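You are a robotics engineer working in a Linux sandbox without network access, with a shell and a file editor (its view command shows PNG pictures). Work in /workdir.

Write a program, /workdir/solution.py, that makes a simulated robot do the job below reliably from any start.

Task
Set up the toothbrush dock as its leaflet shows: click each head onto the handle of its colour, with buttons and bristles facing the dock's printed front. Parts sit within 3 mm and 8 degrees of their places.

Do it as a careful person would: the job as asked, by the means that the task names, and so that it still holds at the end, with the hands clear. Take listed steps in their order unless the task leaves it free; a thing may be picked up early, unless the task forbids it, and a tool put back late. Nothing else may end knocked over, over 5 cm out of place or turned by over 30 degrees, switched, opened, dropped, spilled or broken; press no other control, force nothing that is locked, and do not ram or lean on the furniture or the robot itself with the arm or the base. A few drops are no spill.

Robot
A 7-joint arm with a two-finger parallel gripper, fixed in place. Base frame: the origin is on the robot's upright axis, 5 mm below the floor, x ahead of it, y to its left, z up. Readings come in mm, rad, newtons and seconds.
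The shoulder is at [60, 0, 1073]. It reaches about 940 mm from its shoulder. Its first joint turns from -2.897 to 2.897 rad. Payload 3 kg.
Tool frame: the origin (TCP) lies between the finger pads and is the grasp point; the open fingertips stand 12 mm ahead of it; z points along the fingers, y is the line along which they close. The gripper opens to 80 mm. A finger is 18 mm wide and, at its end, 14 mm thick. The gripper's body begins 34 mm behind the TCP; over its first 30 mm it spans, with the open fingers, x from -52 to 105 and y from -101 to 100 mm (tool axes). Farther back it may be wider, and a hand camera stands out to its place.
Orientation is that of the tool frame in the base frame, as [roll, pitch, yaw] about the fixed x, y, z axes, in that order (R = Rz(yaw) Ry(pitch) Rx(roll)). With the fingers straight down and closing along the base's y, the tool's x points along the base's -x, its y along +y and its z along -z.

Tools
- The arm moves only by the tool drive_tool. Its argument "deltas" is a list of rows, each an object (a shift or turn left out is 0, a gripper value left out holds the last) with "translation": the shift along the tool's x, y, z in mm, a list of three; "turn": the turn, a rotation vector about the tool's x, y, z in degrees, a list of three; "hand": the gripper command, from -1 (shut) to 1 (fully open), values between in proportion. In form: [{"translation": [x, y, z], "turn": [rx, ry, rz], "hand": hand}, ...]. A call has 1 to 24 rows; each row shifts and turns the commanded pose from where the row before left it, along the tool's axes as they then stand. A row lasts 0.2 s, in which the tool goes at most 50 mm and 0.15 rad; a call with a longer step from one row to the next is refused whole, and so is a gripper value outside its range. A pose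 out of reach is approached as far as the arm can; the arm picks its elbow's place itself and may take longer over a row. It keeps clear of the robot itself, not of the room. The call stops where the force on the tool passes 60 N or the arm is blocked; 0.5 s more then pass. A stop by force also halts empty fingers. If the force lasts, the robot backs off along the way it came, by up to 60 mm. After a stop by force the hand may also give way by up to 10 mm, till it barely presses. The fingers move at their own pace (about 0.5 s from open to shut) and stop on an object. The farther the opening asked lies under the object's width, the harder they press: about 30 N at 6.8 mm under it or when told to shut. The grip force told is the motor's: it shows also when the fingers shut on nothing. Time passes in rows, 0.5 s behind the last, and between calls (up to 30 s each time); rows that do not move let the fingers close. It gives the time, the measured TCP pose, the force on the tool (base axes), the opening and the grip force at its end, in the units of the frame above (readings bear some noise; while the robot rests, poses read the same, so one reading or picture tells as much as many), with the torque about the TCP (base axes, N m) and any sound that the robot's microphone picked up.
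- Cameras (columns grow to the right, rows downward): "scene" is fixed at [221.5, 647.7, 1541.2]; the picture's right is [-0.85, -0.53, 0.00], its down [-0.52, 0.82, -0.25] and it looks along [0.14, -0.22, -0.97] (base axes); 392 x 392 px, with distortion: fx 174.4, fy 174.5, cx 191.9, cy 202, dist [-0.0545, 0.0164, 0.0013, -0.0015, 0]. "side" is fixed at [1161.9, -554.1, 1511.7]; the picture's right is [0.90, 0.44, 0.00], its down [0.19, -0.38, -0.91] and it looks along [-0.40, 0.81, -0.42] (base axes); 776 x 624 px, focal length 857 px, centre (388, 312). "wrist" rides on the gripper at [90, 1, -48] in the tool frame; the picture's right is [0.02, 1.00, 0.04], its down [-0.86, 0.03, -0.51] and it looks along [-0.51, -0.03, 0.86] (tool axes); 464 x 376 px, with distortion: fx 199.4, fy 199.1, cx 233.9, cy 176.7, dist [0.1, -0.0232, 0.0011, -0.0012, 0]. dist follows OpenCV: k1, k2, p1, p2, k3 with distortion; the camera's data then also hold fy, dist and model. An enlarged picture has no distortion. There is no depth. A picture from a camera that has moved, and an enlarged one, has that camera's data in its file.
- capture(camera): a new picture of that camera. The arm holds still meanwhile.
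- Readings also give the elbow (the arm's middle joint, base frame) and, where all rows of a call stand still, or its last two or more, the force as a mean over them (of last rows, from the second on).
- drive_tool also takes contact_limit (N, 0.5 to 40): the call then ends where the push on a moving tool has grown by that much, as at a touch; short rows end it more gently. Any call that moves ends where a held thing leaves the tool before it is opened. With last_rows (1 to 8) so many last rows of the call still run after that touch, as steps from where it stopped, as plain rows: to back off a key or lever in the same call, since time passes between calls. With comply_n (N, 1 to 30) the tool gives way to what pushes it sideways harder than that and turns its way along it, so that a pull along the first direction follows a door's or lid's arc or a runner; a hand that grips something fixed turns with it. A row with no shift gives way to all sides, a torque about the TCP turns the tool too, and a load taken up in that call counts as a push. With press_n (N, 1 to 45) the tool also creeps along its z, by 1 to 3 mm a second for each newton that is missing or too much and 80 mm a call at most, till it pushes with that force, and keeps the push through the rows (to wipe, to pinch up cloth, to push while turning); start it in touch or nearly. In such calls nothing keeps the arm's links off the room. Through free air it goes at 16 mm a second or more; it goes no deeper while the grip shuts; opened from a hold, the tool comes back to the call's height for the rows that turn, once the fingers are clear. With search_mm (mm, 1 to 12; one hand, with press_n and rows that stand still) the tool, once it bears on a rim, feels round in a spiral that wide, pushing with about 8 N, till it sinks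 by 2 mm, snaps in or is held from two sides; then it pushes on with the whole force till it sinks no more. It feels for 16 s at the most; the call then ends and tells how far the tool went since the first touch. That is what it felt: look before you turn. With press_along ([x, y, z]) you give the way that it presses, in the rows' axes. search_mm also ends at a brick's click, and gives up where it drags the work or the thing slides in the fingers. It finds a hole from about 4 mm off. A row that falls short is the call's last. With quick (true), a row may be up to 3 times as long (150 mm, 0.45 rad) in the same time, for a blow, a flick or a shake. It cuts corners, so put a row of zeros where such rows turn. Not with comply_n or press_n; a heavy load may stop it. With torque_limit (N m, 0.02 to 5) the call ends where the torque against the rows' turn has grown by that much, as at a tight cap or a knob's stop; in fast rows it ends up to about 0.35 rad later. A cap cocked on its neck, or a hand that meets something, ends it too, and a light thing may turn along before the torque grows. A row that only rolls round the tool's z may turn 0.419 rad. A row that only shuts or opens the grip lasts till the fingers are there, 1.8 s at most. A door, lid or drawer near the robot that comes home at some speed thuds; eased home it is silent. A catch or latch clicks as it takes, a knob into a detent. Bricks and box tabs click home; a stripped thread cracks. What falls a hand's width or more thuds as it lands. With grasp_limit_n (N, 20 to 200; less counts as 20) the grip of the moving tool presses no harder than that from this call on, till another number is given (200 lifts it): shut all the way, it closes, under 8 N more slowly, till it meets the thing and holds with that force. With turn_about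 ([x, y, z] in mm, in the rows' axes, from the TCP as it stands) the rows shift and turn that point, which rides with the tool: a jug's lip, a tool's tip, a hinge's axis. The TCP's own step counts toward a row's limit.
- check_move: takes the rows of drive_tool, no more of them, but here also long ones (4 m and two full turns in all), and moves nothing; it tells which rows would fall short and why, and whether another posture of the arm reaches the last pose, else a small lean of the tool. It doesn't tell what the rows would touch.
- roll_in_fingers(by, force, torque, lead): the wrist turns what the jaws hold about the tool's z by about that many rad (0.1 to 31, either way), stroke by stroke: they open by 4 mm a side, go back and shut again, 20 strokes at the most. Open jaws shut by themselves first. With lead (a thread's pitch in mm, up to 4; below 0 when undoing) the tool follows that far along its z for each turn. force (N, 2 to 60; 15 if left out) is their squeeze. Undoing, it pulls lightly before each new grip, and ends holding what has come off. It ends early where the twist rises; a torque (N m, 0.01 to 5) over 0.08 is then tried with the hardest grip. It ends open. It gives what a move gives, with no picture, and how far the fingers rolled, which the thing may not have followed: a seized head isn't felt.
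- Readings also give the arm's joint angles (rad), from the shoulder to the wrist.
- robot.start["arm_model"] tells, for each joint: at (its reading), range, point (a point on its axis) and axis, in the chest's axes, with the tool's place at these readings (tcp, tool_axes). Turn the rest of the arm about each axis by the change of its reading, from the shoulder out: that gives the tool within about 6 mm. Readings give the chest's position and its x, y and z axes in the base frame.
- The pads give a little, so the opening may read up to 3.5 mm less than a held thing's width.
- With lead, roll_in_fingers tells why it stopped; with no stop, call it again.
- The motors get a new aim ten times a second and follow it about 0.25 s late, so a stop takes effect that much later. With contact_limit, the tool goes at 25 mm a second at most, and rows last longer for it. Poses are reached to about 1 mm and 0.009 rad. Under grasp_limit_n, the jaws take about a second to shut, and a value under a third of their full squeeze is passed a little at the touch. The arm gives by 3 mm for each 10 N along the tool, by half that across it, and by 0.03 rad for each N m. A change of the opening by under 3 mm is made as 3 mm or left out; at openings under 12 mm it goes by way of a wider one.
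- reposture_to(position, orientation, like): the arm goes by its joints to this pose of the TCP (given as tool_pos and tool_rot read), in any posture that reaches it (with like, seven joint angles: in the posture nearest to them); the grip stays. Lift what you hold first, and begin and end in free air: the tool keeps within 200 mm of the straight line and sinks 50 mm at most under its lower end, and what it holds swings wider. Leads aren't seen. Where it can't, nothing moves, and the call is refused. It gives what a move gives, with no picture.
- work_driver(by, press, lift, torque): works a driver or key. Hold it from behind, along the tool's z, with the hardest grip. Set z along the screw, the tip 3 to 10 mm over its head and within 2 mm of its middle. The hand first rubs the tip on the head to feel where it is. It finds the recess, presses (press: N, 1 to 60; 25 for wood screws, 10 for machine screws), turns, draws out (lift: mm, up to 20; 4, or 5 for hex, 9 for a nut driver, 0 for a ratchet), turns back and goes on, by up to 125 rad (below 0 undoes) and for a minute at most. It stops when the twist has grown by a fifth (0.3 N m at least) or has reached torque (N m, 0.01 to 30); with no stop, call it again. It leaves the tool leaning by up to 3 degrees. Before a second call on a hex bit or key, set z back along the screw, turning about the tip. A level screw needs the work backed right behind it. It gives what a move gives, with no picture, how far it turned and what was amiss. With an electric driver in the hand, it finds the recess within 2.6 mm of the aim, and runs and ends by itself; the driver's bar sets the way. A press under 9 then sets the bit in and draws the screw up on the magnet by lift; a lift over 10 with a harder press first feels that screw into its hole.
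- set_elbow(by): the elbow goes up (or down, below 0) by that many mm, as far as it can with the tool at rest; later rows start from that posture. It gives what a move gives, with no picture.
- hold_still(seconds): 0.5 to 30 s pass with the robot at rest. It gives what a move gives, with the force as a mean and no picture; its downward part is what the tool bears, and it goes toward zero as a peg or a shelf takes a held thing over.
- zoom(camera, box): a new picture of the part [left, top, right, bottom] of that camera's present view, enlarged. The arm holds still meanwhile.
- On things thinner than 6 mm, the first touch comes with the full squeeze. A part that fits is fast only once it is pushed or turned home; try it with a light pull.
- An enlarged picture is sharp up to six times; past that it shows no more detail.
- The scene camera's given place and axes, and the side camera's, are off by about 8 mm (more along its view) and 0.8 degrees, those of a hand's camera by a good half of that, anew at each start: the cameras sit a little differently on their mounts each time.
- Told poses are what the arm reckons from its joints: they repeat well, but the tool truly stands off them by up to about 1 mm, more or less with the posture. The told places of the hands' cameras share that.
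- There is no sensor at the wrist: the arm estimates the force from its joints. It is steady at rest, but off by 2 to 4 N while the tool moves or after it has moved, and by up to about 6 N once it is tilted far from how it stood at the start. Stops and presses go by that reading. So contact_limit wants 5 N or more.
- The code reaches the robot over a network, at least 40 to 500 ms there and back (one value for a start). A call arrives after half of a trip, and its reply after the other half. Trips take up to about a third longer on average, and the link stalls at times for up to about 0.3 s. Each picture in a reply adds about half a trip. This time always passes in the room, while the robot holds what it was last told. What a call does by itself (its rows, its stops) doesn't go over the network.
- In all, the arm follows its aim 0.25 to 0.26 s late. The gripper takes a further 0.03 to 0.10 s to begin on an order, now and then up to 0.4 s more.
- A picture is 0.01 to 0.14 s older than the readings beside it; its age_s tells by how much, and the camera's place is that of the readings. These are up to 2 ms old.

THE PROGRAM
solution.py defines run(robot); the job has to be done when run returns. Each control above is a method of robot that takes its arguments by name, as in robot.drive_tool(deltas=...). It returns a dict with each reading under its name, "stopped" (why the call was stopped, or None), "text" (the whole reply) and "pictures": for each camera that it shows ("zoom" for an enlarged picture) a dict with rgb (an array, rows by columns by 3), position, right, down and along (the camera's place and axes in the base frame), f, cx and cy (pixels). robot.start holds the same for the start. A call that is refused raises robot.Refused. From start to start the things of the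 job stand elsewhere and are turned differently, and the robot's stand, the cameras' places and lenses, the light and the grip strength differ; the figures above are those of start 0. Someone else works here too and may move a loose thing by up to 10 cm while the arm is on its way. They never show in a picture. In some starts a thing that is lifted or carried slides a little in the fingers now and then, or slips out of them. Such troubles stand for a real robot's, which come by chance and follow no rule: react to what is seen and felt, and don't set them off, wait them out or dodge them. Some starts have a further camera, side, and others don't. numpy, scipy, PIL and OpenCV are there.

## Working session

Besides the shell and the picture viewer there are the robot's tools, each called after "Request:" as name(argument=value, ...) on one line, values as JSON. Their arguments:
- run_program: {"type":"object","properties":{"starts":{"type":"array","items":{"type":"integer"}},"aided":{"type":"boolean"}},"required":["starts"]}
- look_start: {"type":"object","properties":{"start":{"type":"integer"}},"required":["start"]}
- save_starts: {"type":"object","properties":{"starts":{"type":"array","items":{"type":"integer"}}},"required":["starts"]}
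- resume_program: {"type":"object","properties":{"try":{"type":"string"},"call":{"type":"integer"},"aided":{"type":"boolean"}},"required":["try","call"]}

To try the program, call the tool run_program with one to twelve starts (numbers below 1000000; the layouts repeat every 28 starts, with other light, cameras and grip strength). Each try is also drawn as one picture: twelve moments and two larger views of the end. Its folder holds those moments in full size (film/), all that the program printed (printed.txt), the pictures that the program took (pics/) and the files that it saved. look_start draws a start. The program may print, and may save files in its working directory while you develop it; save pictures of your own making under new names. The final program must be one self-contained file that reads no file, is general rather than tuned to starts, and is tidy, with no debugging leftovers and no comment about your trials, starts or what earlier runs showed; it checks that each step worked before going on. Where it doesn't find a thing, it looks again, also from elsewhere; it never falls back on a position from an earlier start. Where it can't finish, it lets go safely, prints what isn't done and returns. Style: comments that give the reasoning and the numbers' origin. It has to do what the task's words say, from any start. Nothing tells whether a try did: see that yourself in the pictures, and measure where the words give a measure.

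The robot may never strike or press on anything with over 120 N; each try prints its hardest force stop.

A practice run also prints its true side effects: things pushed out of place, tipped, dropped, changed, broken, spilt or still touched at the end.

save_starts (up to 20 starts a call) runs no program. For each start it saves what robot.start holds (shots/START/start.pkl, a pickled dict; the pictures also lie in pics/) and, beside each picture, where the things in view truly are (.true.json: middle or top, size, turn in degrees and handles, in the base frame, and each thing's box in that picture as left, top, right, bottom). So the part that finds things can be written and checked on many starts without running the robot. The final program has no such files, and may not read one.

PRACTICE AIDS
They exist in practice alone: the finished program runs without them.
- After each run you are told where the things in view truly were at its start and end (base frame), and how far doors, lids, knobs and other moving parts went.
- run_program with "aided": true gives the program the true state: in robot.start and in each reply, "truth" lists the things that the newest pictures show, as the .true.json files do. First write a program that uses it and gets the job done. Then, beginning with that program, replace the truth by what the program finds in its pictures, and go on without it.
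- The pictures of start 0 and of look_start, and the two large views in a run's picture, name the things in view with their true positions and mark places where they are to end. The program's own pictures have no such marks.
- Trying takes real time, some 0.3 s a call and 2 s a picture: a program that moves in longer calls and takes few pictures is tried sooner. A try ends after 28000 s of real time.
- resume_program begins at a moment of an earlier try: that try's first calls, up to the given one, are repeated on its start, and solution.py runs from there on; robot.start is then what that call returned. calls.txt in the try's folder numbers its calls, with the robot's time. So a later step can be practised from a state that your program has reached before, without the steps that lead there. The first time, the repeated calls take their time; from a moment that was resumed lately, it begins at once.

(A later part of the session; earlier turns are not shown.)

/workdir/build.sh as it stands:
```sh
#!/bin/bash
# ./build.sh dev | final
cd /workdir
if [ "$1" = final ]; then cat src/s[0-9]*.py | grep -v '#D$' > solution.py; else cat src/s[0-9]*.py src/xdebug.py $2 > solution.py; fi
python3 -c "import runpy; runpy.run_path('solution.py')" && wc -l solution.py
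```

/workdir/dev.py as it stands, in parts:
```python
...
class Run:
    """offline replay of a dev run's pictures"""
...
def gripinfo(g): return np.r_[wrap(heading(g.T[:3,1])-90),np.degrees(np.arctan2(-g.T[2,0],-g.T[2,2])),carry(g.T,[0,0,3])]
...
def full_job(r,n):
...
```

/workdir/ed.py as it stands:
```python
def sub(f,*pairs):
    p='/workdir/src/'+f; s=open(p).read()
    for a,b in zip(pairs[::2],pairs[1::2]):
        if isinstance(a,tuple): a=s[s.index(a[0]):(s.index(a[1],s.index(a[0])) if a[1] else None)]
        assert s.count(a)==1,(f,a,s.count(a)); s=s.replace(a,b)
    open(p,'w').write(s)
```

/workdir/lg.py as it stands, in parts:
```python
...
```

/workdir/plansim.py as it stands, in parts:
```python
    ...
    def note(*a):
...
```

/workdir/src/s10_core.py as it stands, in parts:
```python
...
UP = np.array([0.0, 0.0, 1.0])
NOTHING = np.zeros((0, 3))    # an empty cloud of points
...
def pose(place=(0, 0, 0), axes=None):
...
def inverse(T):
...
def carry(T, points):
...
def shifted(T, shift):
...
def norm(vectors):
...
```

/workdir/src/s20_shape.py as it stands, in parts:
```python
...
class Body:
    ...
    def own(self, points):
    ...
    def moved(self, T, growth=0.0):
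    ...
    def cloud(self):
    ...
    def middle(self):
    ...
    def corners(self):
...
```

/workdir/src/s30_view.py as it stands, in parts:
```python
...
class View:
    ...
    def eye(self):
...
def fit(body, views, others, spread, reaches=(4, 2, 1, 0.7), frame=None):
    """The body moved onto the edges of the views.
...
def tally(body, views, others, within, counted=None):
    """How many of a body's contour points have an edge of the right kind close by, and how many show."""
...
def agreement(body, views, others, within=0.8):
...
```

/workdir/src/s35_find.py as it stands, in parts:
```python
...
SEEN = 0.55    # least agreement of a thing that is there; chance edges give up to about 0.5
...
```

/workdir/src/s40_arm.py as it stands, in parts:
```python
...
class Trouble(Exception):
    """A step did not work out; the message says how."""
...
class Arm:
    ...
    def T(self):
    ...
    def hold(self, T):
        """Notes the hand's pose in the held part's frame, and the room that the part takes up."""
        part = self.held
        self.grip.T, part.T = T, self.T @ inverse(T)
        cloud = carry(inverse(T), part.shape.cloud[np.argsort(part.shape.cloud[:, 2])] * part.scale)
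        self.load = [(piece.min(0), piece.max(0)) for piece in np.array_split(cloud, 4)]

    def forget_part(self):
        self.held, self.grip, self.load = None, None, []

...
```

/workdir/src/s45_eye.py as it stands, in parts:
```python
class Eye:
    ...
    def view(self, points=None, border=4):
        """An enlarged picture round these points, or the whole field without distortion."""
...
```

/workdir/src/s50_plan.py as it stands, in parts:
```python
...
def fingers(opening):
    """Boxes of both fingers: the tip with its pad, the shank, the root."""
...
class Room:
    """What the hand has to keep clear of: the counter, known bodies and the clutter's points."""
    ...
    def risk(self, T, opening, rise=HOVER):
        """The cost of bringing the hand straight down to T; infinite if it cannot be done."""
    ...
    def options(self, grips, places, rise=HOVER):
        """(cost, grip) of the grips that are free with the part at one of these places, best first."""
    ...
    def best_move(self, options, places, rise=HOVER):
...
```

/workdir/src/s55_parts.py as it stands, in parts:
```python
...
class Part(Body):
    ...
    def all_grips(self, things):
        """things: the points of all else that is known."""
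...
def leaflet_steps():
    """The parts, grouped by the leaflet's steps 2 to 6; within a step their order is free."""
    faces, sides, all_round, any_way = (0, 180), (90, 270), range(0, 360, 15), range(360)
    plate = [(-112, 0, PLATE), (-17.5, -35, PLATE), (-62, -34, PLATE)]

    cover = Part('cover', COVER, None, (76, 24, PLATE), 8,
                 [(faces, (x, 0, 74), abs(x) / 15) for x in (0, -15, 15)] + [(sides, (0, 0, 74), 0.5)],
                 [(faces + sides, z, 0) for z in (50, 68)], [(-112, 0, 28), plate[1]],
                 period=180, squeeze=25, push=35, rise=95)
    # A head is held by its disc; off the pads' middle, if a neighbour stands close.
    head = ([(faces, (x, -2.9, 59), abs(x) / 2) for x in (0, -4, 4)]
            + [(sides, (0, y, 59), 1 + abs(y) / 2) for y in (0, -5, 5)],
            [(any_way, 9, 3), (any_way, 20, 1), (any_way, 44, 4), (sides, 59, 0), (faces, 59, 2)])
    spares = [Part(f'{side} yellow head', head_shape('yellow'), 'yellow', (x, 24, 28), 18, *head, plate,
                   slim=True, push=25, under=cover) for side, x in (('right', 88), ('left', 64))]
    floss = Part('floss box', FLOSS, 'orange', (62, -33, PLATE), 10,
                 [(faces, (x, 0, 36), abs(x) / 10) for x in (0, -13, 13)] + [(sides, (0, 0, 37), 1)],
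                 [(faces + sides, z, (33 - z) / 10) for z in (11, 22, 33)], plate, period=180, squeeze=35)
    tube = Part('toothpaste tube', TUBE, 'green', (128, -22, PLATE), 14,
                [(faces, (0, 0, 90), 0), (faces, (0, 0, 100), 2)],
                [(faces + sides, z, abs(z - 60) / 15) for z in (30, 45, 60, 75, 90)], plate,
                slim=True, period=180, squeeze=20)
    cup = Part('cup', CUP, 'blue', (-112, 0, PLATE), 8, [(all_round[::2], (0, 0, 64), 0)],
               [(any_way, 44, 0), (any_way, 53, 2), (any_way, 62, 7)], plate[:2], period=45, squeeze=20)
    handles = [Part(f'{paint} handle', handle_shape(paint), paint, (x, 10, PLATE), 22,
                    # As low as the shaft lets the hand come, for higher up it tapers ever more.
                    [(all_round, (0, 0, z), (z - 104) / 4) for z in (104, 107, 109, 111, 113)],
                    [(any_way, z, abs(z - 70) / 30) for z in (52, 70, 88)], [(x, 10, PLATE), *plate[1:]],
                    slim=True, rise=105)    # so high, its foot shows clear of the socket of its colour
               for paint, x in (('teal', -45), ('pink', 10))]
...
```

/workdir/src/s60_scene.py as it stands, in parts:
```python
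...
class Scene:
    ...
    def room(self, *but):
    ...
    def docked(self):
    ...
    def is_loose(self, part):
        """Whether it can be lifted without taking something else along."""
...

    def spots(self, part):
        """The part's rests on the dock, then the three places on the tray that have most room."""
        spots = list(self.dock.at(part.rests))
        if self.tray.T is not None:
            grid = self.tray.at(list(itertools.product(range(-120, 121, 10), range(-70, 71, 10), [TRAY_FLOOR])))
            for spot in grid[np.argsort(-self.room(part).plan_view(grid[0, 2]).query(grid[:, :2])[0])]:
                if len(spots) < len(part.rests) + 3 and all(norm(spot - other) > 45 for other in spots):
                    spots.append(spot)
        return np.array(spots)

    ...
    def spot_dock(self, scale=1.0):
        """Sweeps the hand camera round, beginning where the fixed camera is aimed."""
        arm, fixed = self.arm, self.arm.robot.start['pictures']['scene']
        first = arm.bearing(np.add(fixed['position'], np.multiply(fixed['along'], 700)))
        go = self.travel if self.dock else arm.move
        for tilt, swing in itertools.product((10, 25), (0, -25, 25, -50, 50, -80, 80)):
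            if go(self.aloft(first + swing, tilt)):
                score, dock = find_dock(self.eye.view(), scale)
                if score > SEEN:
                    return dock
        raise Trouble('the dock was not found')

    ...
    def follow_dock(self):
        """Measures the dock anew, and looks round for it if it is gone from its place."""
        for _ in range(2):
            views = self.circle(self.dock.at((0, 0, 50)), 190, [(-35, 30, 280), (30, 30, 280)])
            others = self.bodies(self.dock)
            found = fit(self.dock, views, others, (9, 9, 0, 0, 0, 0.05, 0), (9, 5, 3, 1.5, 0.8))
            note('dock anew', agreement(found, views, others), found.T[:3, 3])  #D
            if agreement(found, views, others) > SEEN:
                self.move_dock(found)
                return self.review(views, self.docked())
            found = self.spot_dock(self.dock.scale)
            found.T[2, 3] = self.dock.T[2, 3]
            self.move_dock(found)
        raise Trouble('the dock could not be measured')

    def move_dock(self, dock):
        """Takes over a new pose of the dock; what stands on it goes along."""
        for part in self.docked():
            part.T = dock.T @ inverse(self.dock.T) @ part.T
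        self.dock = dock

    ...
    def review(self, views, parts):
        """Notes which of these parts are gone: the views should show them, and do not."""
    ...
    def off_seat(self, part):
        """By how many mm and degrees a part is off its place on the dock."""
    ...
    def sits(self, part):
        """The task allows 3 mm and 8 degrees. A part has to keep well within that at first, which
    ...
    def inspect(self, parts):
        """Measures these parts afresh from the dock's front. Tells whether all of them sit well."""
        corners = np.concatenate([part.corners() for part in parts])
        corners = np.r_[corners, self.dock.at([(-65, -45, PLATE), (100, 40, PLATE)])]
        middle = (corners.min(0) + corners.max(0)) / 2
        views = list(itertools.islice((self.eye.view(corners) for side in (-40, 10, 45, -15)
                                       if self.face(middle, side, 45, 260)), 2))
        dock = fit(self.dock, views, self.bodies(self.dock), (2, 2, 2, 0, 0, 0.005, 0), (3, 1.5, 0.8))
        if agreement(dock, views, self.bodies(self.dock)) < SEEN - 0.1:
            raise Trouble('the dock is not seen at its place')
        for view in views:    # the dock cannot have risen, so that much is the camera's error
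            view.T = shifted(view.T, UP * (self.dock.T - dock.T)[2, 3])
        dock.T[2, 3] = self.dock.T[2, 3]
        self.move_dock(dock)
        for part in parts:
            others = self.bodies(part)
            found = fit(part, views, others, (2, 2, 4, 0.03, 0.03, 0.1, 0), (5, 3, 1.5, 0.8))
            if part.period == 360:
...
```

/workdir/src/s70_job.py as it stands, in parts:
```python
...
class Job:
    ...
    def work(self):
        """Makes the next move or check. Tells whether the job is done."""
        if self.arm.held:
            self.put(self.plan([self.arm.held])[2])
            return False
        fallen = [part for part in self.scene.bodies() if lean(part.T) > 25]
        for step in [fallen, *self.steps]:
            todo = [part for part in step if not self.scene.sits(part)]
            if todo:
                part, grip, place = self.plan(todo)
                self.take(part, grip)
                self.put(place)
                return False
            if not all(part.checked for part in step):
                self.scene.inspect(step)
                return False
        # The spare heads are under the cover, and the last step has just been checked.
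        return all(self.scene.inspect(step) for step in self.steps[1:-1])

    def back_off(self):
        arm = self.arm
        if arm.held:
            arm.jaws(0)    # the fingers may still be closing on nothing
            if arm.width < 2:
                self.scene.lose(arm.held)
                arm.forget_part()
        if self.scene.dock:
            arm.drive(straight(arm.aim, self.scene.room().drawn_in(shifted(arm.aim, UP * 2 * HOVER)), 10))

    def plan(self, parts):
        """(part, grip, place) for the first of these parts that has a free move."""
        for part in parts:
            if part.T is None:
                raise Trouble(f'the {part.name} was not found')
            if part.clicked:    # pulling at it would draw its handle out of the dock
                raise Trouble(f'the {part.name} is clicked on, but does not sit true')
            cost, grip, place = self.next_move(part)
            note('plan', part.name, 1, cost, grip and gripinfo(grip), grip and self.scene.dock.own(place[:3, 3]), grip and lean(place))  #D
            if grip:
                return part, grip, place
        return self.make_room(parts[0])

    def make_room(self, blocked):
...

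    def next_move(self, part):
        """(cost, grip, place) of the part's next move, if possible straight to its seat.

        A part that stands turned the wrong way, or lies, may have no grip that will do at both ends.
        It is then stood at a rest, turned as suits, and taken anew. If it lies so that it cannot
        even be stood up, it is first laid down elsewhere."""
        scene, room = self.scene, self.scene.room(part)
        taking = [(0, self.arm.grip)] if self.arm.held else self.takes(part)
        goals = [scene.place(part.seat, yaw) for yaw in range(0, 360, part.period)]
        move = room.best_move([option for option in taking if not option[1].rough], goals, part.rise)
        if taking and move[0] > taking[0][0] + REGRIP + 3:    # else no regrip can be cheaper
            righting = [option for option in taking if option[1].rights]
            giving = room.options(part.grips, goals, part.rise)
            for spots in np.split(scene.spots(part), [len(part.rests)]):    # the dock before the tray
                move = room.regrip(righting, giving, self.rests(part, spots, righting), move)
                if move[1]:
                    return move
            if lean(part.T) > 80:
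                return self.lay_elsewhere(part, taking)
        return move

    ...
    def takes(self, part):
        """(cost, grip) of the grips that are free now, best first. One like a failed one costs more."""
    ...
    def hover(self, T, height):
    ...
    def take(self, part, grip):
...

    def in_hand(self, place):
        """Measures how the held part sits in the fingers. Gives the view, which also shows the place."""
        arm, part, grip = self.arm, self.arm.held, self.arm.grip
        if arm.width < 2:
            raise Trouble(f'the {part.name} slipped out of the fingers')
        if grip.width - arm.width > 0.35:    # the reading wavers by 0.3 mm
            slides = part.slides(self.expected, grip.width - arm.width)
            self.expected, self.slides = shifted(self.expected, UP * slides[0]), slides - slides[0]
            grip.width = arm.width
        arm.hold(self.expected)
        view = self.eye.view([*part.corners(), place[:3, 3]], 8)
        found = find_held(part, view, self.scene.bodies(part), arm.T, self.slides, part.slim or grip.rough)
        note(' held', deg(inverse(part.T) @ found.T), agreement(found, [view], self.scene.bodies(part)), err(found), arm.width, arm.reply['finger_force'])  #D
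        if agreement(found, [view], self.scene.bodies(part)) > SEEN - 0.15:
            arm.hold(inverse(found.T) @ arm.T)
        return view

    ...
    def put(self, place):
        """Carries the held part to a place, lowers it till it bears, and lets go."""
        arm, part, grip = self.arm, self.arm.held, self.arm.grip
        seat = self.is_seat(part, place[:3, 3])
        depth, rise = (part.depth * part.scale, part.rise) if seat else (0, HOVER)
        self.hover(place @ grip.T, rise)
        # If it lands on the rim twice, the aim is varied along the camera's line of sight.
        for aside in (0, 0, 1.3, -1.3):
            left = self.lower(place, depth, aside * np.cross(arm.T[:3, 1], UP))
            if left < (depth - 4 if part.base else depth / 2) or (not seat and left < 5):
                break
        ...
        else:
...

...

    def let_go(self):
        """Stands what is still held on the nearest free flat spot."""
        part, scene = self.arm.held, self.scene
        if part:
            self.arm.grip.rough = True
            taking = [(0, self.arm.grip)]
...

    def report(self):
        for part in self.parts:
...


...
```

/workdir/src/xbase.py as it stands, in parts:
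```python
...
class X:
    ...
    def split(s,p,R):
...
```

```bash
cd /workdir; cat > e1.py <<'E'
exec(open('ed.py').read())
sub('s60_scene.py',
'''        for tilt, swing in itertools.product((10, 25), (0, -25, 25, -50, 50, -80, 80)):
''','''        # No step is so wide that its chord would pass close to the robot's body.
        for tilt, swing in itertools.product((10, 25), (0, -25, 25, 50, 80, 10, -50, -80, -35)):
''',
('''            others = self.bodies(self.dock)
            found = fit(self.dock, views, others, (9''','''            found = self.spot_dock('''),
'''            for x, y in itertools.product((0, -16, 16), repeat=2):
                found = fit(self.dock.moved(self.place((x, y, 0))), views, self.bodies(self.dock),
                            (9, 9, 0, 0, 0, 0.05, 0), (9, 5, 3, 1.5, 0.8))
                if self.confirms(views, found):
                    note('dock anew', x, y, found.T[:3, 3])  #D
                    self.move_dock(found)
                    return self.review(views, self.docked())
''',
'''    def move_dock(self''',
'''    def confirms(self, views, dock):
        """Whether the views show the dock at this pose. What stands on it hides much of it, but counts too."""
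        bodies = [dock, *(part.moved(dock.T @ inverse(self.dock.T) @ part.T) for part in self.docked())]
        screens = bodies + self.bodies(self.dock, *self.docked())
        met, total = np.sum([tally(body, views, [other for other in screens if other is not body], 1)
                             for body in bodies], 0)
        note('confirm', met / (total + 8))  #D
        return met > (SEEN - 0.05) * (total + 8)

    def move_dock(self''',
'''        if agreement(dock, views, self.bodies(self.dock)) < SEEN - 0.1:
''','''        if not self.confirms(views, dock):
''',
'''    def spots(self, part):
        """The part's rests on the dock, then the three places on the tray that have most room."""''',
'''    def spots(self, part, count=3):
        """The part's rests on the dock, then the places on the tray that have most room."""''',
'''len(part.rests) + 3 and''','''len(part.rests) + count and''')

sub('s70_job.py',
'''        for part in parts:
            if part.T is None:
''','''        for part in parts:
            if part.set_aside > min(other.set_aside for other in parts):    # it would be in the way again
                continue
            if part.T is None:
''',
('''        return self.make_room(parts[0])''','''    def next_move'''),
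'''        if self.arm.held:
            return self.arm.held, self.arm.grip, self.nearest_rest()
        return self.make_room(min(parts, key=lambda part: part.set_aside))

    def goals(self, part):
        return [self.scene.place(part.seat, yaw) for yaw in range(0, 360, part.period)]

    def hinders(self, body, T, opening):
        return Room(self.arm, -np.inf, [body], NOTHING).risk(T, opening) == np.inf

    def ways(self, room, grips, places, loose):
        """(cost, hand pose, opening, the loose parts in the way) of these grips, best first."""
        ways = []
        for place in places:
            for cost, grip in room.options(grips, [place]):
                parts = [part for part in loose if self.hinders(part, place @ grip.approach, grip.opening)]
                cost += sum(5 + 5 * (part.set_aside + self.scene.sits(part)) for part in parts) + 10 * (not grip.rights)
                ways.append((cost, place @ grip.approach, grip.opening, parts))
        return sorted(ways, key=lambda way: way[0])

    def make_room(self, blocked):
        """(part, grip, rest) of a move that frees the hand's way to a part, or to that part's seat."""
        scene = self.scene
        loose = [part for part in scene.bodies(blocked, scene.dock) if scene.is_loose(part) and part.set_aside < 3]
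        bare = scene.room(blocked, *loose)
        to_part = self.ways(bare, blocked.all_grips(bare.cloud), [blocked.T], loose)
        to_seat = self.ways(bare, blocked.grips, self.goals(blocked), loose)
        ways = (to_seat if all(parts for *_, parts in to_seat) else []) + to_part
        for part in dict.fromkeys(part for *_, parts in ways for part in parts):
            taking = self.takes(part)
            on_dock, on_tray = np.split(scene.spots(part, 8), [len(part.rests)])
            for spot in (*on_tray, *on_dock[::-1]):    # the rests on the dock may be needed yet
                # Beyond the hand's widest part, and not just where it already is.
                if (norm((spot - blocked.middle())[:2]) > 130 and norm((spot - part.middle())[:2]) > 25
                        and not any(self.hinders(part.moved(pose(spot)), *way[1:3]) for way in to_seat[:1])):
                    _, grip, rest = scene.room(part).best_move(taking[:12], self.rests(part, [spot], taking), part.rise)
                    if grip:
                        note('room', part.name, len(taking), gripinfo(grip), scene.dock.own(spot))  #D
                        part.set_aside += 1
                        return part, grip, rest
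        raise Trouble(f'there is no free way to move the {blocked.name}')

    def nearest_rest(self):
        """The flat spot at which the held part is stood most easily."""
        part, grip = self.arm.held, self.arm.grip
        grip.rough = True
        rests = self.rests(part, self.scene.spots(part), [(0, grip)])
        _, found, rest = self.scene.room(part).best_move([(0, grip)], rests)
        if not found:
            raise Trouble(f'there is no free place to set the {part.name} down')
        return rest

''',
'''        goals = [scene.place(part.seat, yaw) for yaw in range(0, 360, part.period)]
''','''        goals = self.goals(part)
''',
('''    def let_go(self):''','''    def report'''),
'''    def let_go(self):
        if self.arm.held:
            self.put(self.nearest_rest())

''',
('''    def in_hand(self, place):''','''        view = self.eye.view([*part.corners()'''),
'''    def feel_slide(self):
        """Reads from the fingers' opening whether the held part has slid down, and how far."""
        arm, part, grip = self.arm, self.arm.held, self.arm.grip
        if arm.width < 2:
            raise Trouble(f'the {part.name} slipped out of the fingers')
        if grip.width - arm.width > 0.35:    # the reading wavers by 0.3 mm
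            slides = part.slides(self.expected, grip.width - arm.width)
            self.expected, self.slides = shifted(self.expected, UP * slides[0]), slides - slides[0]
            grip.width = arm.width
        arm.hold(self.expected)

    def in_hand(self, place):
        """Measures how the held part sits in the fingers. Gives the view, which also shows the place."""
        arm, part, grip = self.arm, self.arm.held, self.arm.grip
        self.feel_slide()
''',
'''        self.hover(place @ grip.T, rise)
''','''        self.feel_slide()
        self.hover(place @ grip.T, rise)
''')
sub('s40_arm.py',
('''        cloud = carry(inverse(T), part.shape.cloud[np.argsort''','''    def forget_part'''),
'''        pieces = np.array_split(part.shape.cloud[np.argsort(part.shape.cloud[:, 2])] * part.scale, 4)
        sag = max(part.shape.high[2] * part.scale - T[2, 3] - 10, 0)    # it may slide down unnoticed on the way
        pieces[0] = np.r_[pieces[0], pieces[0] - sag * UP * (not self.grip.rough)]
        self.load = [(box.min(0), box.max(0)) for box in (carry(inverse(T), piece) for piece in pieces)]

''')
sub('s55_parts.py',
'''                 [(faces, (x, 0, 74), abs(x) / 15) for x in (0, -15, 15)] + [(sides, (0, 0, 74), 0.5)],
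''','''                 [(yaws, (x, 0, z), abs(x) / 15 + (yaws == sides) / 2 + (z - 58) / 8)
                  for yaws, x in ((faces, 0), (faces, -15), (faces, 15), (sides, 0)) for z in (58, 66, 74)],
''',
'''period=180, squeeze=25, push=35''','''period=180, push=35''',
'''                 [(faces, (x, 0, 36), abs(x) / 10) for x in (0, -13, 13)] + [(sides, (0, 0, 37), 1)],
''','''                 [(faces, (x, 0, z), abs(x) / 10 + (z - 29) / 5) for x in (0, -13, 13) for z in (29, 36)]
                 + [(sides, (0, 0, 37), 2.5)],
''',
''', plate, period=180, squeeze=35)''',''', plate, period=180)''',
'''[(faces, (0, 0, 90), 0), (faces, (0, 0, 100), 2)]''','''[(faces, (0, 0, z), (z - 81) / 6) for z in (81, 90, 100)]''',
'''slim=True, period=180, squeeze=20)''','''slim=True, period=180)''')
E
python3 e1.py && awk 'length>120 && !/#D$/' src/s*.py && python3 plansim.py src
```

```text
031_start84 12 9 3 4 9co57/10 4to80/10 18fl36/-10 11fl29/-40 2 4 5 3 2 [] 29s
028_start29 11 2 10 4 5co58/-20 3to81/0 12fl36/-50 3 4 4 2 2 [] 21s
031_start58 12 8 2 3 12co72/-10 3co56/0 6to79/10 19fl36/-40 4 4 5 6 3 [] 66s
031_start87 12 10 2 6 6co58/-20 6to81/10 20fl36/0 10fl29/-40 2 4 4 3 4 [] 31s
031_start88 13 8 2 10 3 6co69/-10 6to94/20 17fl38/10 10fl38/-40 2 4 4 2 2 [] 33s
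031_start89 10 2 3 8co69/-30 5to95/20 12fl38/-50 2 4 4 2 2 [] 30s
029_start34 11 9 5 5co56/0 3to78/0 19fl35/0 11fl35/-40 2 4 4 2 2 [] 34s
031_start91 12 9 2 7 6co54/0 3to75/10 19fl33/0 12fl33/-40 2 4 4 4 2 [] 37s
028_start92 13 10 2 inf 6 8co70/10 3to76/0 19fl34/-10 12fl34/-40 2 4 4 2 3 [] 43s
031_start93 11 9 3 6 5co60/10 7to93/30 14fl30/-50 2 5 4 3 2 [] 20s
028_start94 11 4 3 9co61/-10 6to94/10 17fl38/-10 10fl30/-40 2 7 5 4 2 [] 27s
031_start95 10 6 8 6co54/10 3to75/0 14fl34/-50 2 3 3 2 2 [] 19s
028_start68 11 9 9 3 5co56/0 4to78/10 18fl36/-50 2 4 4 2 3 [] 18s
028_start97 10 8 4 7co62/0 6to96/20 12fl38/-40 2 4 4 3 2 [] 18s
```

```bash
cd /workdir; cat > t3.py <<'E'
exec(open('dev.py').read())
r=Run(sys.argv[1]); j=full_job(r,int(sys.argv[2]))
for step in j.steps:
    for _ in range(12):
        todo=[p for p in step if p.T is not None and not j.scene.sits(p)]
        if not todo: break
        try: p,g,T=j.plan(todo)
        except Trouble as e: print(e); break
        p.T=T; p.clicked=bool(p.base and j.scene.sits(p))
E
time python3 t3.py 031_start89 650; ./build.sh dev
```

```text
plan floss box 1 inf None None None
plan cup 1 3.67 [150.0 -20.0 0.0 0.0 67.3] [-112.0 0.0 20.0] 0.01
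plan floss box 1 inf None None None
room toothpaste tube 21 [-180.0 20.0 0.0 0.0 94.6] [-406.4 -38.1 4.0]
plan floss box 1 9.90 [90.0 10.0 0.0 0.0 38.9] [62.0 -33.0 20.0] 0.01
plan toothpaste tube 1 5.47 [-180.0 20.0 0.0 0.0 94.6] [128.0 -22.0 20.0] 0.01
plan teal handle 1 3.91 [90.0 -10.0 0.0 0.0 116.6] [-45.0 10.0 20.0] 0.01
plan pink handle 1 4.21 [-150.0 10.0 0.0 0.0 116.6] [10.0 10.0 20.0] 0.01
plan teal head 1 2.25 [-180.0 0.0 0.0 -3.0 62.0] [-45.0 10.0 142.0] 0.01
plan pink head 1 inf None None None
room pink handle 233 [-150.0 30.0 0.0 0.0 112.4] [-271.2 3.4 4.0]
plan pink head 1 7.46 [0.0 20.0 0.0 -3.0 62.0] [10.0 10.0 142.0] 0.01
2106 solution.py
real	0m53.537s
user	0m53.284s
sys	0m0.352s
```

```bash
cd /workdir; cat > e2.py <<'E'
exec(open('ed.py').read())
sub('s70_job.py',
'''            if not all(part.checked for part in step):
                self.scene.inspect(step)
''','''            if not all(part.checked for part in step):
                self.clear_dock()
                self.scene.inspect(step)
''',
'''    def back_off(self):''',
'''    def clear_dock(self):
        """Takes what was only parked on the dock back to the tray, before later steps hem it in."""
        scene = self.scene
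        for part in scene.docked():
            if scene.off_seat(part)[0] > 10 and scene.is_loose(part):
                taking = self.takes(part)
                rests = self.rests(part, scene.spots(part)[len(part.rests):], taking)
                _, grip, rest = scene.room(part).best_move(taking[:12], rests, part.rise)
                if grip:
                    note('room', part.name, 0, 'back')  #D
                    self.take(part, grip)
                    self.put(rest)

    def back_off(self):''')
E
python3 e2.py && ./build.sh dev
```

```text
2120 solution.py
```

Request:
run_program(starts=[59,89,91,88,58], aided=true)

```text
start 59: the program ran to its end; ended at 929 s after 509 calls; force stops 0; side effects: none; picture: runs/032_start59/film.png
truly, at the start (base frame, mm): toothbrush dock middle [648.0, 204.0, 839.0], turned -43.0 degrees; teal toothbrush handle middle [443.0, 534.0, 892.0], turned 34.0 degrees; pink toothbrush handle middle [395.0, 574.0, 892.0], turned -77.0 degrees; yellow brush head middle [337.0, 490.0, 853.0], turned 154.0 degrees; yellow brush head middle [388.0, 434.0, 853.0], turned -77.0 degrees; clear brush cover middle [472.0, 487.0, 861.0], turned -173.0 degrees; floss box middle [460.0, 406.0, 842.0], turned -140.0 degrees; toothpaste tube middle [502.0, 359.0, 876.0], turned -130.0 degrees; rinse cup middle [549.0, 431.0, 856.0], turned 4.0 degrees; teal brush head middle [360.0, 460.0, 853.0], turned 27.0 degrees; pink brush head middle [427.0, 427.0, 853.0], turned -122.0 degrees; toothbrush tray middle [445.0, 468.0, 826.0], turned -40.0 degrees
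truly, at the end (base frame, mm): toothbrush dock middle [648.0, 205.0, 839.0], turned -43.0 degrees; teal toothbrush handle middle [622.0, 243.0, 908.0], turned -44.0 degrees; pink toothbrush handle middle [662.0, 205.0, 908.0], turned -45.0 degrees; yellow brush head middle [728.0, 161.0, 877.0], turned -44.0 degrees; yellow brush head middle [710.0, 177.0, 877.0], turned -46.0 degrees; clear brush cover middle [719.0, 171.0, 877.0], turned -43.0 degrees; floss box middle [670.0, 138.0, 858.0], turned 137.0 degrees; toothpaste tube middle [725.0, 100.0, 892.0], turned 138.0 degrees; rinse cup middle [567.0, 281.0, 872.0], turned -42.0 degrees; teal brush head middle [621.0, 242.0, 991.0], turned -42.0 degrees; pink brush head middle [662.0, 204.0, 991.0], turned -44.0 degrees; print key middle [853.0, 229.0, 860.0], slid to -0.0 (shut 0.0, open 2.0); next name key middle [841.0, 261.0, 860.0], slid to -0.0 (shut 0.0, open 2.0); printer power key middle [830.0, 293.0, 860.0], slid to -0.0 (shut 0.0, open 2.0); label printer middle [900.0, 263.0, 838.0], turned -70.0 degrees; thermometer key middle [932.0, 112.0, 827.0], slid to -0.0 (shut 0.0, open 1.0)
truly, parts that move: print key slides from 0 (shut) to 2 (open) mm: -0 at the start, -0 to -0 on the way, -0 at the end; next name key slides from 0 (shut) to 2 (open) mm: -0 at the start, -0 to -0 on the way, -0 at the end; printer power key slides from 0 (shut) to 2 (open) mm: -0 at the start, -0 to -0 on the way, -0 at the end; left drawer slides from 0 (shut) to 340 (open) mm: 0 at the start, 0 to 0 on the way, 0 at the end; scale tare button slides from 0 (shut) to 2 (open) mm: -0 at the start, -0 to -0 on the way, -0 at the end; tape cover turns from 0 (shut) to 115 (open) degrees: -0 at the start, -0 to -0 on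 the way, -0 at the end; thermometer key slides from 0 (shut) to 1 (open) mm: -0 at the start, -0 to -0 on the way, -0 at the end

start 89: the program ran to its end; ended at 956 s after 551 calls; force stops 0; side effects: dock paste broken; picture: runs/032_start89/film.png
truly, at the start (base frame, mm): toothbrush dock middle [664.0, 218.0, 841.0], turned -56.0 degrees; teal toothbrush handle middle [471.0, 558.0, 897.0], turned -99.0 degrees; pink toothbrush handle middle [426.0, 605.0, 897.0], turned -112.0 degrees; yellow brush head middle [326.0, 535.0, 856.0], turned 161.0 degrees; yellow brush head middle [356.0, 499.0, 856.0], turned -3.0 degrees; clear brush cover middle [493.0, 498.0, 864.0], turned -170.0 degrees; floss box middle [474.0, 397.0, 844.0], turned -77.0 degrees; toothpaste tube middle [510.0, 367.0, 880.0], turned -174.0 degrees; rinse cup middle [578.0, 432.0, 859.0], turned -125.0 degrees; teal brush head middle [405.0, 456.0, 856.0], turned -61.0 degrees; pink brush head middle [445.0, 429.0, 856.0], turned -136.0 degrees; toothbrush tray middle [465.0, 488.0, 827.0], turned -47.0 degrees
truly, at the end (base frame, mm): toothbrush dock middle [664.0, 218.0, 841.0], turned -56.0 degrees; teal toothbrush handle middle [647.0, 264.0, 914.0], turned -58.0 degrees; pink toothbrush handle middle [679.0, 216.0, 914.0], turned -56.0 degrees; yellow brush head middle [721.0, 176.0, 881.0], turned -57.0 degrees; yellow brush head middle [735.0, 155.0, 881.0], turned -56.0 degrees; clear brush cover middle [730.0, 167.0, 881.0], turned -57.0 degrees; floss box middle [672.0, 145.0, 861.0], turned 124.0 degrees; toothpaste tube middle [719.0, 93.0, 897.0], turned -55.0 degrees; rinse cup middle [598.0, 316.0, 876.0], turned 170.0 degrees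; teal brush head middle [646.0, 263.0, 1001.0], turned -55.0 degrees; pink brush head middle [679.0, 215.0, 1001.0], turned -55.0 degrees; print key middle [847.0, 255.0, 861.0], slid to -0.0 (shut 0.0, open 2.0); next name key middle [845.0, 288.0, 861.0], slid to -0.0 (shut 0.0, open 2.0); printer power key middle [843.0, 322.0, 861.0], slid to -0.0 (shut 0.0, open 2.0); label printer middle [902.0, 274.0, 839.0], turned -86.0 degrees; tape cover middle [944.0, 295.0, 861.0], turned to -0.0 degrees (shut 0.0, open 115.0)
truly, parts that move: print key slides from 0 (shut) to 2 (open) mm: -0 at the start, -0 to -0 on the way, -0 at the end; next name key slides from 0 (shut) to 2 (open) mm: -0 at the start, -0 to -0 on the way, -0 at the end; printer power key slides from 0 (shut) to 2 (open) mm: -0 at the start, -0 to -0 on the way, -0 at the end; left drawer slides from 0 (shut) to 340 (open) mm: 0 at the start, 0 to 0 on the way, 0 at the end; tape cover turns from 0 (shut) to 115 (open) degrees: -0 at the start, -0 to -0 on the way, -0 at the end; scale tare button slides from 0 (shut) to 2 (open) mm: -0 at the start, -0 to -0 on the way, -0 at the end; thermometer key slides from 0 (shut) to 1 (open) mm: -0 at the start, -0 to -0 on the way, -0 at the end

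start 91: the program ran to its end; ended at 731 s after 327 calls; force stops 0; side effects: none; picture: runs/032_start91/film.png
truly, at the start (base frame, mm): toothbrush dock middle [638.0, 204.0, 838.0], turned -58.0 degrees; teal toothbrush handle middle [447.0, 512.0, 887.0], turned 14.0 degrees; pink toothbrush handle middle [415.0, 561.0, 887.0], turned -82.0 degrees; yellow brush head middle [378.0, 412.0, 851.0], turned -149.0 degrees; yellow brush head middle [335.0, 482.0, 851.0], turned 6.0 degrees; clear brush cover middle [470.0, 454.0, 858.0], turned -47.0 degrees; floss box middle [439.0, 374.0, 841.0], turned 178.0 degrees; toothpaste tube middle [452.0, 340.0, 872.0], turned -8.0 degrees; rinse cup middle [525.0, 403.0, 854.0], turned 74.0 degrees; teal brush head middle [360.0, 507.0, 851.0], turned 126.0 degrees; pink brush head middle [358.0, 447.0, 851.0], turned -87.0 degrees; toothbrush tray middle [431.0, 453.0, 826.0], turned -57.0 degrees; scale tare button middle [543.0, 543.0, 835.0], slid to -0.0 (shut 0.0, open 2.0); sponge middle [364.0, 730.0, 833.0]; scale middle [591.0, 633.0, 825.0], turned -60.0 degrees; tumbler middle [692.0, 500.0, 863.0], turned -26.0 degrees
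truly, at the end (base frame, mm): toothbrush dock middle [638.0, 204.0, 838.0], turned -58.0 degrees; teal toothbrush handle middle [447.0, 512.0, 887.0], turned 14.0 degrees; pink toothbrush handle middle [415.0, 561.0, 887.0], turned -82.0 degrees; yellow brush head middle [700.0, 147.0, 873.0], turned -59.0 degrees; yellow brush head middle [688.0, 165.0, 873.0], turned -59.0 degrees; clear brush cover middle [449.0, 444.0, 858.0], turned -133.0 degrees; floss box middle [567.0, 253.0, 846.0], turned -110.0 degrees; toothpaste tube middle [684.0, 93.0, 887.0], turned 122.0 degrees; rinse cup middle [525.0, 403.0, 854.0], turned 74.0 degrees; teal brush head middle [360.0, 507.0, 851.0], turned 126.0 degrees; pink brush head middle [358.0, 447.0, 851.0], turned -87.0 degrees; print key middle [799.0, 247.0, 861.0], slid to -0.0 (shut 0.0, open 2.0); next name key middle [797.0, 280.0, 861.0], slid to -0.0 (shut 0.0, open 2.0); printer power key middle [795.0, 314.0, 861.0], slid to -0.0 (shut 0.0, open 2.0); label printer middle [854.0, 266.0, 838.0], turned -87.0 degrees; tape cover middle [896.0, 286.0, 860.0], turned to -0.0 degrees (shut 0.0, open 115.0)
truly, parts that move: scale tare button slides from 0 (shut) to 2 (open) mm: -0 at the start, -0 to -0 on the way, -0 at the end; printer power key slides from 0 (shut) to 2 (open) mm: -0 at the start, -0 to -0 on the way, -0 at the end; next name key slides from 0 (shut) to 2 (open) mm: -0 at the start, -0 to -0 on the way, -0 at the end; print key slides from 0 (shut) to 2 (open) mm: -0 at the start, -0 to -0 on the way, -0 at the end; left drawer slides from 0 (shut) to 340 (open) mm: 0 at the start, 0 to 0 on the way, 0 at the end; thermometer key slides from 0 (shut) to 2 (open) mm: -0 at the start, -0 to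 -0 on the way, -0 at the end; tape cover turns from 0 (shut) to 115 (open) degrees: -0 at the start, -0 to -0 on the way, -0 at the end
Stopped: there is no free way to move the floss box.
Not done: the cover has not been seen in its place.
Not done: the toothpaste tube has not been seen in its place.
Not done: the floss box has not been seen in its place.
Not done: the cup has not been seen in its place.
Not done: the teal handle has not been seen in its place.
Not done: the pink handle has not been seen in its place.
Not done: the teal head has not been seen in its place.
Not done: the pink head has not been seen in its place.

start 88: the program ran to its end; ended at 873 s after 544 calls; force stops 0; side effects: none; picture: runs/032_start88/film.png
truly, at the start (base frame, mm): toothbrush dock middle [682.0, 355.0, 851.0], turned -48.0 degrees; teal toothbrush handle middle [391.0, 669.0, 906.0], turned -55.0 degrees; pink toothbrush handle middle [343.0, 715.0, 906.0], turned -109.0 degrees; yellow brush head middle [344.0, 545.0, 866.0], turned -107.0 degrees; yellow brush head middle [303.0, 593.0, 866.0], turned 8.0 degrees; clear brush cover middle [428.0, 604.0, 874.0], turned 5.0 degrees; floss box middle [392.0, 500.0, 854.0], turned -113.0 degrees; toothpaste tube middle [438.0, 481.0, 889.0], turned -2.0 degrees; rinse cup middle [493.0, 544.0, 869.0], turned 47.0 degrees; teal brush head middle [270.0, 635.0, 866.0], turned 153.0 degrees; pink brush head middle [319.0, 567.0, 866.0], turned -80.0 degrees; toothbrush tray middle [387.0, 600.0, 837.0], turned -44.0 degrees; scale tare button middle [603.0, 697.0, 846.0], slid to -0.0 (shut 0.0, open 2.0)
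truly, at the end (base frame, mm): toothbrush dock middle [682.0, 355.0, 851.0], turned -48.0 degrees; teal toothbrush handle middle [658.0, 396.0, 923.0], turned -47.0 degrees; pink toothbrush handle middle [696.0, 353.0, 923.0], turned -49.0 degrees; yellow brush head middle [745.0, 321.0, 891.0], turned -48.0 degrees; yellow brush head middle [762.0, 303.0, 891.0], turned -49.0 degrees; clear brush cover middle [754.0, 313.0, 891.0], turned 131.0 degrees; floss box middle [701.0, 283.0, 871.0], turned -47.0 degrees; toothpaste tube middle [756.0, 240.0, 906.0], turned 132.0 degrees; rinse cup middle [603.0, 442.0, 885.0], turned 40.0 degrees; teal brush head middle [657.0, 396.0, 1010.0], turned -50.0 degrees; pink brush head middle [696.0, 353.0, 1010.0], turned -46.0 degrees; print key middle [796.0, 455.0, 871.0], slid to -0.0 (shut 0.0, open 2.0); next name key middle [783.0, 486.0, 871.0], slid to -0.0 (shut 0.0, open 2.0); printer power key middle [769.0, 518.0, 871.0], slid to -0.0 (shut 0.0, open 2.0); label printer middle [841.0, 492.0, 849.0], turned -67.0 degrees; tape cover middle [874.0, 525.0, 871.0], turned to -0.0 degrees (shut 0.0, open 115.0)
truly, parts that move: scale tare button slides from 0 (shut) to 2 (open) mm: -0 at the start, -0 to -0 on the way, -0 at the end; print key slides from 0 (shut) to 2 (open) mm: -0 at the start, -0 to -0 on the way, -0 at the end; next name key slides from 0 (shut) to 2 (open) mm: -0 at the start, -0 to -0 on the way, -0 at the end; printer power key slides from 0 (shut) to 2 (open) mm: -0 at the start, -0 to -0 on the way, -0 at the end; left drawer slides from 0 (shut) to 340 (open) mm: 0 at the start, 0 to 0 on the way, 0 at the end; tape cover turns from 0 (shut) to 115 (open) degrees: -0 at the start, -0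 to -0 on the way, -0 at the end; thermometer key slides from 0 (shut) to 2 (open) mm: -0 at the start, -0 to -0 on the way, -0 at the end

start 58: the program ran to its end; ended at 895 s after 514 calls; force stops 0; side effects: none; picture: runs/032_start58/film.png
truly, at the start (base frame, mm): toothbrush dock middle [641.0, 296.0, 848.0], turned -38.0 degrees; teal toothbrush handle middle [457.0, 607.0, 900.0], turned -103.0 degrees; pink toothbrush handle middle [422.0, 657.0, 900.0], turned -121.0 degrees; yellow brush head middle [363.0, 590.0, 862.0], turned 148.0 degrees; yellow brush head middle [345.0, 547.0, 862.0], turned -5.0 degrees; clear brush cover middle [482.0, 531.0, 870.0], turned 21.0 degrees; floss box middle [455.0, 465.0, 851.0], turned 174.0 degrees; toothpaste tube middle [465.0, 426.0, 884.0], turned -33.0 degrees; rinse cup middle [525.0, 484.0, 865.0], turned -16.0 degrees; teal brush head middle [401.0, 536.0, 862.0], turned -75.0 degrees; pink brush head middle [417.0, 507.0, 862.0], turned -129.0 degrees
truly, at the end (base frame, mm): toothbrush dock middle [641.0, 296.0, 848.0], turned -38.0 degrees; teal toothbrush handle middle [612.0, 330.0, 916.0], turned -41.0 degrees; pink toothbrush handle middle [655.0, 298.0, 916.0], turned -40.0 degrees; yellow brush head middle [722.0, 261.0, 886.0], turned -39.0 degrees; yellow brush head middle [703.0, 275.0, 886.0], turned -39.0 degrees; clear brush cover middle [714.0, 269.0, 885.0], turned -39.0 degrees; floss box middle [668.0, 234.0, 867.0], turned 142.0 degrees; toothpaste tube middle [725.0, 202.0, 900.0], turned 142.0 degrees; rinse cup middle [554.0, 364.0, 881.0], turned -82.0 degrees; teal brush head middle [611.0, 330.0, 997.0], turned -39.0 degrees; pink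 brush head middle [654.0, 297.0, 997.0], turned -39.0 degrees; print key middle [836.0, 464.0, 870.0], slid to -0.0 (shut 0.0, open 2.0); tumbler middle [651.0, 567.0, 869.0], turned -13.0 degrees; toothbrush dock leaflet middle [923.0, 25.0, 959.0], turned -48.0 degrees; next name key middle [847.0, 496.0, 870.0], slid to -0.0 (shut 0.0, open 2.0); thermometer key middle [945.0, 245.0, 837.0], slid to -0.0 (shut 0.0, open 2.0)
truly, parts that move: left drawer slides from 0 (shut) to 340 (open) mm: 57.7 at the start, 57.7 to 57.7 on the way, 57.7 at the end; print key slides from 0 (shut) to 2 (open) mm: -0 at the start, -0 to -0 on the way, -0 at the end; next name key slides from 0 (shut) to 2 (open) mm: -0 at the start, -0 to -0 on the way, -0 at the end; printer power key slides from 0 (shut) to 2 (open) mm: -0 at the start, -0 to -0 on the way, -0 at the end; scale tare button slides from 0 (shut) to 2 (open) mm: -0 at the start, -0 to -0 on the way, -0 at the end; tape cover turns from 0 (shut) to 115 (open) degrees: -0 at the start, -0 to -0 on the way, -0 at the end; thermometer key slides from 0 (shut) to 2 (open) mm: -0 at the start, -0 to -0 on the way, -0 at the end; soap dispenser pump slides from 0 (shut) to 13 (open) mm: -0 at the start, -0 to -0 on the way, -0 at the end
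```

```bash
cd /workdir; python3 jd.py 032 140; python3 slips.py 032; for s in 59 89 88 58; do echo $s; grep -A8 "plan toothpaste" runs/032_start$s/log.txt | grep -E "plan|shut|held" | cut -c1-120; done; grep -A6 -hE "plan (cover|floss)" runs/032_start{59,89}/log.txt | grep -E "shut|held" | cut -c1-110; python3 lg.py 032_start91 230 330 | grep -vE "found|see|base|push|confirm" | cut -c1-140
```

```text
032_start58 worst 1.4 3 [] snaps 2 514 
032_start59 worst 2.4 2 [] snaps 2 509 
032_start88 worst 1.5 2 [] snaps 2 544 
032_start89 worst 1.6 2 [] snaps 2 551 
032_start91 worst 430.6 176 ['teal toothbrush handle 321.0 72', 'pink toothbrush handle 430.6 24', 'clear brush cover 378.7 75'] snaps 0 327 Stopped: there is no free way to move the floss box.|Not done: the cov
     253 TROUBLE a move ended early (stopped in row 20: the held thing left the tool; the commanded pose is now the measured one)
     257 MOVED floss box 176.21 [439.0 374.0 841.0] [567.0 253.0 846.0] -110.00 90 tcp [587.5 205.1 1066.5]
     282 fallen! floss box 5 0.98 err 0.2 -0.4 -0.3 yaw 0 tilt 90/90
     311 TROUBLE there is no free way to move the floss box
     316 TROUBLE there is no free way to move the floss box
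     321 TROUBLE there is no free way to move the floss box
     326 TROUBLE there is no free way to move the floss box
032_58 12 21N 6T:14L
032_59 12 62N  | 032_88 13 45N 6T:3
032_89 12 51N 9H:3
032_91 7 27N 6F:OUT+2
{'h': 23, 'C': 7, 'T': 6, 'F': 7, 'U': 4, 'H': 9}
59
203 plan toothpaste tube 1 4.61 [-180.0 10.0 0.0 0.0 80.9] [128.0 -22.0 20.0] 0.01
213  shut 10.80 14.54 62.10
217  held [-0.5 -2.7 0.1 -1.9 0.3 0.0] 0.53 err 0.7 0.8 0.8 yaw -2 tilt 2/1 10.80 61.80
220  held [-0.7 -2.6 0.1 -1.9 0.4 -0.0] 0.48 err 0.9 1.0 0.3 yaw -1 tilt 0/2 10.80 62.00
89
191 plan toothpaste tube 1 4.97 [-180.0 20.0 0.0 0.0 94.6] [128.0 -22.0 20.0] 0.00
202  shut 8.50 12.60 51.20
207  held [0.5 5.4 0.1 3.2 -0.3 -0.0] 0.58 err -1.4 -0.7 0.9 yaw 1 tilt 3/2 8.50 50.70
210  held [0.4 5.1 0.1 3.0 -0.3 -0.0] 0.57 err -1.5 -0.5 1.2 yaw 1 tilt 0/2 8.50 51.00
292 plan toothpaste tube 1 5.69 [-180.0 20.0 0.0 0.0 94.6] [128.0 -22.0 20.0] 0.00
303  shut 8.60 12.60 51.40
306  held [-0.2 -3.5 0.1 -1.9 0.1 -0.1] 0.58 err 2.7 -0.7 -0.3 yaw -1 tilt 2/0 8.60 51.30
309  held [-0.5 -3.5 0.1 -2.0 0.2 -0.1] 0.58 err 2.3 -0.2 0.2 yaw -1 tilt 0/2 8.60 51.10
88
231 plan toothpaste tube 1 5.66 [0.0 20.0 0.0 0.0 94.1] [128.0 -22.0 20.0] 0.03
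242  shut 10.40 12.53 45.20
247  held [2.4 1.9 0.1 1.1 -1.3 0.0] 0.54 err 0.9 0.8 -0.1 yaw -0 tilt 2/2 8.90 45.10
250  held [-1.5 1.2 0.0 0.6 0.8 0.1] 0.47 err -1.0 1.2 -0.5 yaw 0 tilt 2/3 8.90 45.10
58
232 plan toothpaste tube 1 6.10 [0.0 30.0 0.0 0.0 87.4] [128.0 -22.0 20.0] 0.01
245  shut 11.10 12.04 21.20
250  held [-0.5 0.7 -0.1 0.1 0.3 -0.1] 0.64 err -0.8 -0.2 1.4 yaw -1 tilt 0/1 6.70 20.90
253  held [0.2 2.9 -0.1 1.9 -0.2 0.0] 0.73 err 0.7 -0.9 1.3 yaw -0 tilt 2/1 6.70 20.80
175  shut 32.90 31.78 61.80
179  held [0.1 -0.2 0.0 0.0 -0.0 0.1] 0.63 err 0.5 -0.6 0.9 yaw -0 tilt 0/0 33.60 61.80
182  held [0.1 -0.1 0.0 -0.0 0.0 -0.0] 0.68 err 0.6 -1.2 1.2 yaw -0 tilt 0/0 33.60 61.60
247  shut 14.90 15.99 62.40
250  held [0.3 0.3 0.4 -0.0 -0.0 -0.3] 0.91 err 0.4 0.9 0.2 yaw -1 tilt 0/0 14.90 61.50
276  shut 37.90 37.97 61.70
280  held [0.1 0.0 -0.4 0.0 -0.0 0.1] 0.89 err -0.6 -0.1 0.2 yaw 0 tilt 0/1 37.90 61.30
283  held [0.2 0.0 -0.3 0.0 -0.0 0.1] 0.49 err -0.3 -0.2 -0.1 yaw -0 tilt 0/1 37.90 61.80
148  shut 34.70 33.42 50.70
152  held [-0.6 0.7 -9.4 0.0 0.0 -0.2] 0.85 err -0.4 0.1 -9.0 yaw 0 tilt 0/0 35.30 51.00
155  held [-0.5 -0.2 -14.2 0.0 0.0 -0.1] 0.85 err 0.5 1.0 -13.8 yaw 0 tilt 0/0 35.30 50.20
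237  shut 16.70 16.82 50.90
241  held [-0.1 0.1 -0.0 0.0 -0.0 -0.1] 0.87 err -0.1 0.4 0.4 yaw -0 tilt 0/0 16.70 50.70
240 plan floss box 1 21.03 [-180.0 0 0 0 33.4] [-112.0 0 20.0] 00
244  review teal handle 0.60 80.50
251  shut 14.30 14.83 27.10
253 !! stopped in row 20: the held thing left the tool; the commanded pose is now the measured one []
253 TROUBLE a move ended early (stopped in row 20: the held thing left the tool; the commanded pose is now the measured one)
257 MOVED floss box 176.21 [439.0 374.0 841.0] [567.0 253.0 846.0] -110.00 90 tcp [587.5 205.1 1066.5]
259 unwind [0.4 -0.1 0 2.2 0 1.0 0] [0.4 -0.4 0 2.2 0 1.4 0]  20.9|joint angles: [0.361, -0.443, 01, 2.234, 002, 1.353, 002]|elbow: [2.9, -2
261 dock anew 0 0 [638.7 203.5 816.1]
272 tray 0.70 [431.3 453.8 815.4] []
272 fallen? floss box 0.97 err -0.7 -0.8 1.3 yaw -1 tilt 87/90
282 fallen! floss box 5 0.98 err 0.2 -0.4 -0.3 yaw 0 tilt 90/90
282 plan floss box 1 inf None None None
282 room cover 95 [-180.0 0 13.9 0 53.7] [-328.2 -34.6 3.3]
294  shut 31.20 29.47 26.70
298  held [0 -0.1 -3.1 0 0 -0.1] 0.89 err 0.3 -0.7 -1.9 yaw 0 tilt 0/1 31.20 26.80
300  held [-0.2 0 -2.2 0 0 0.2] 0.89 err 0.8 -0.9 -1.9 yaw 1 tilt 0/1 31.20 26.40
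311 plan floss box 1 inf None None None
311 TROUBLE there is no free way to move the floss box
316 dock anew 0 0 [638.8 203.5 816.1]
316 plan floss box 1 inf None None None
316 TROUBLE there is no free way to move the floss box
321 dock anew 0 0 [638.7 203.5 816.1]
321 plan floss box 1 inf None None None
321 TROUBLE there is no free way to move the floss box
326 dock anew 0 0 [638.7 203.4 816.1]
326 plan floss box 1 inf None None None
326 TROUBLE there is no free way to move the floss box
327 end 892.89 176.92 91
```

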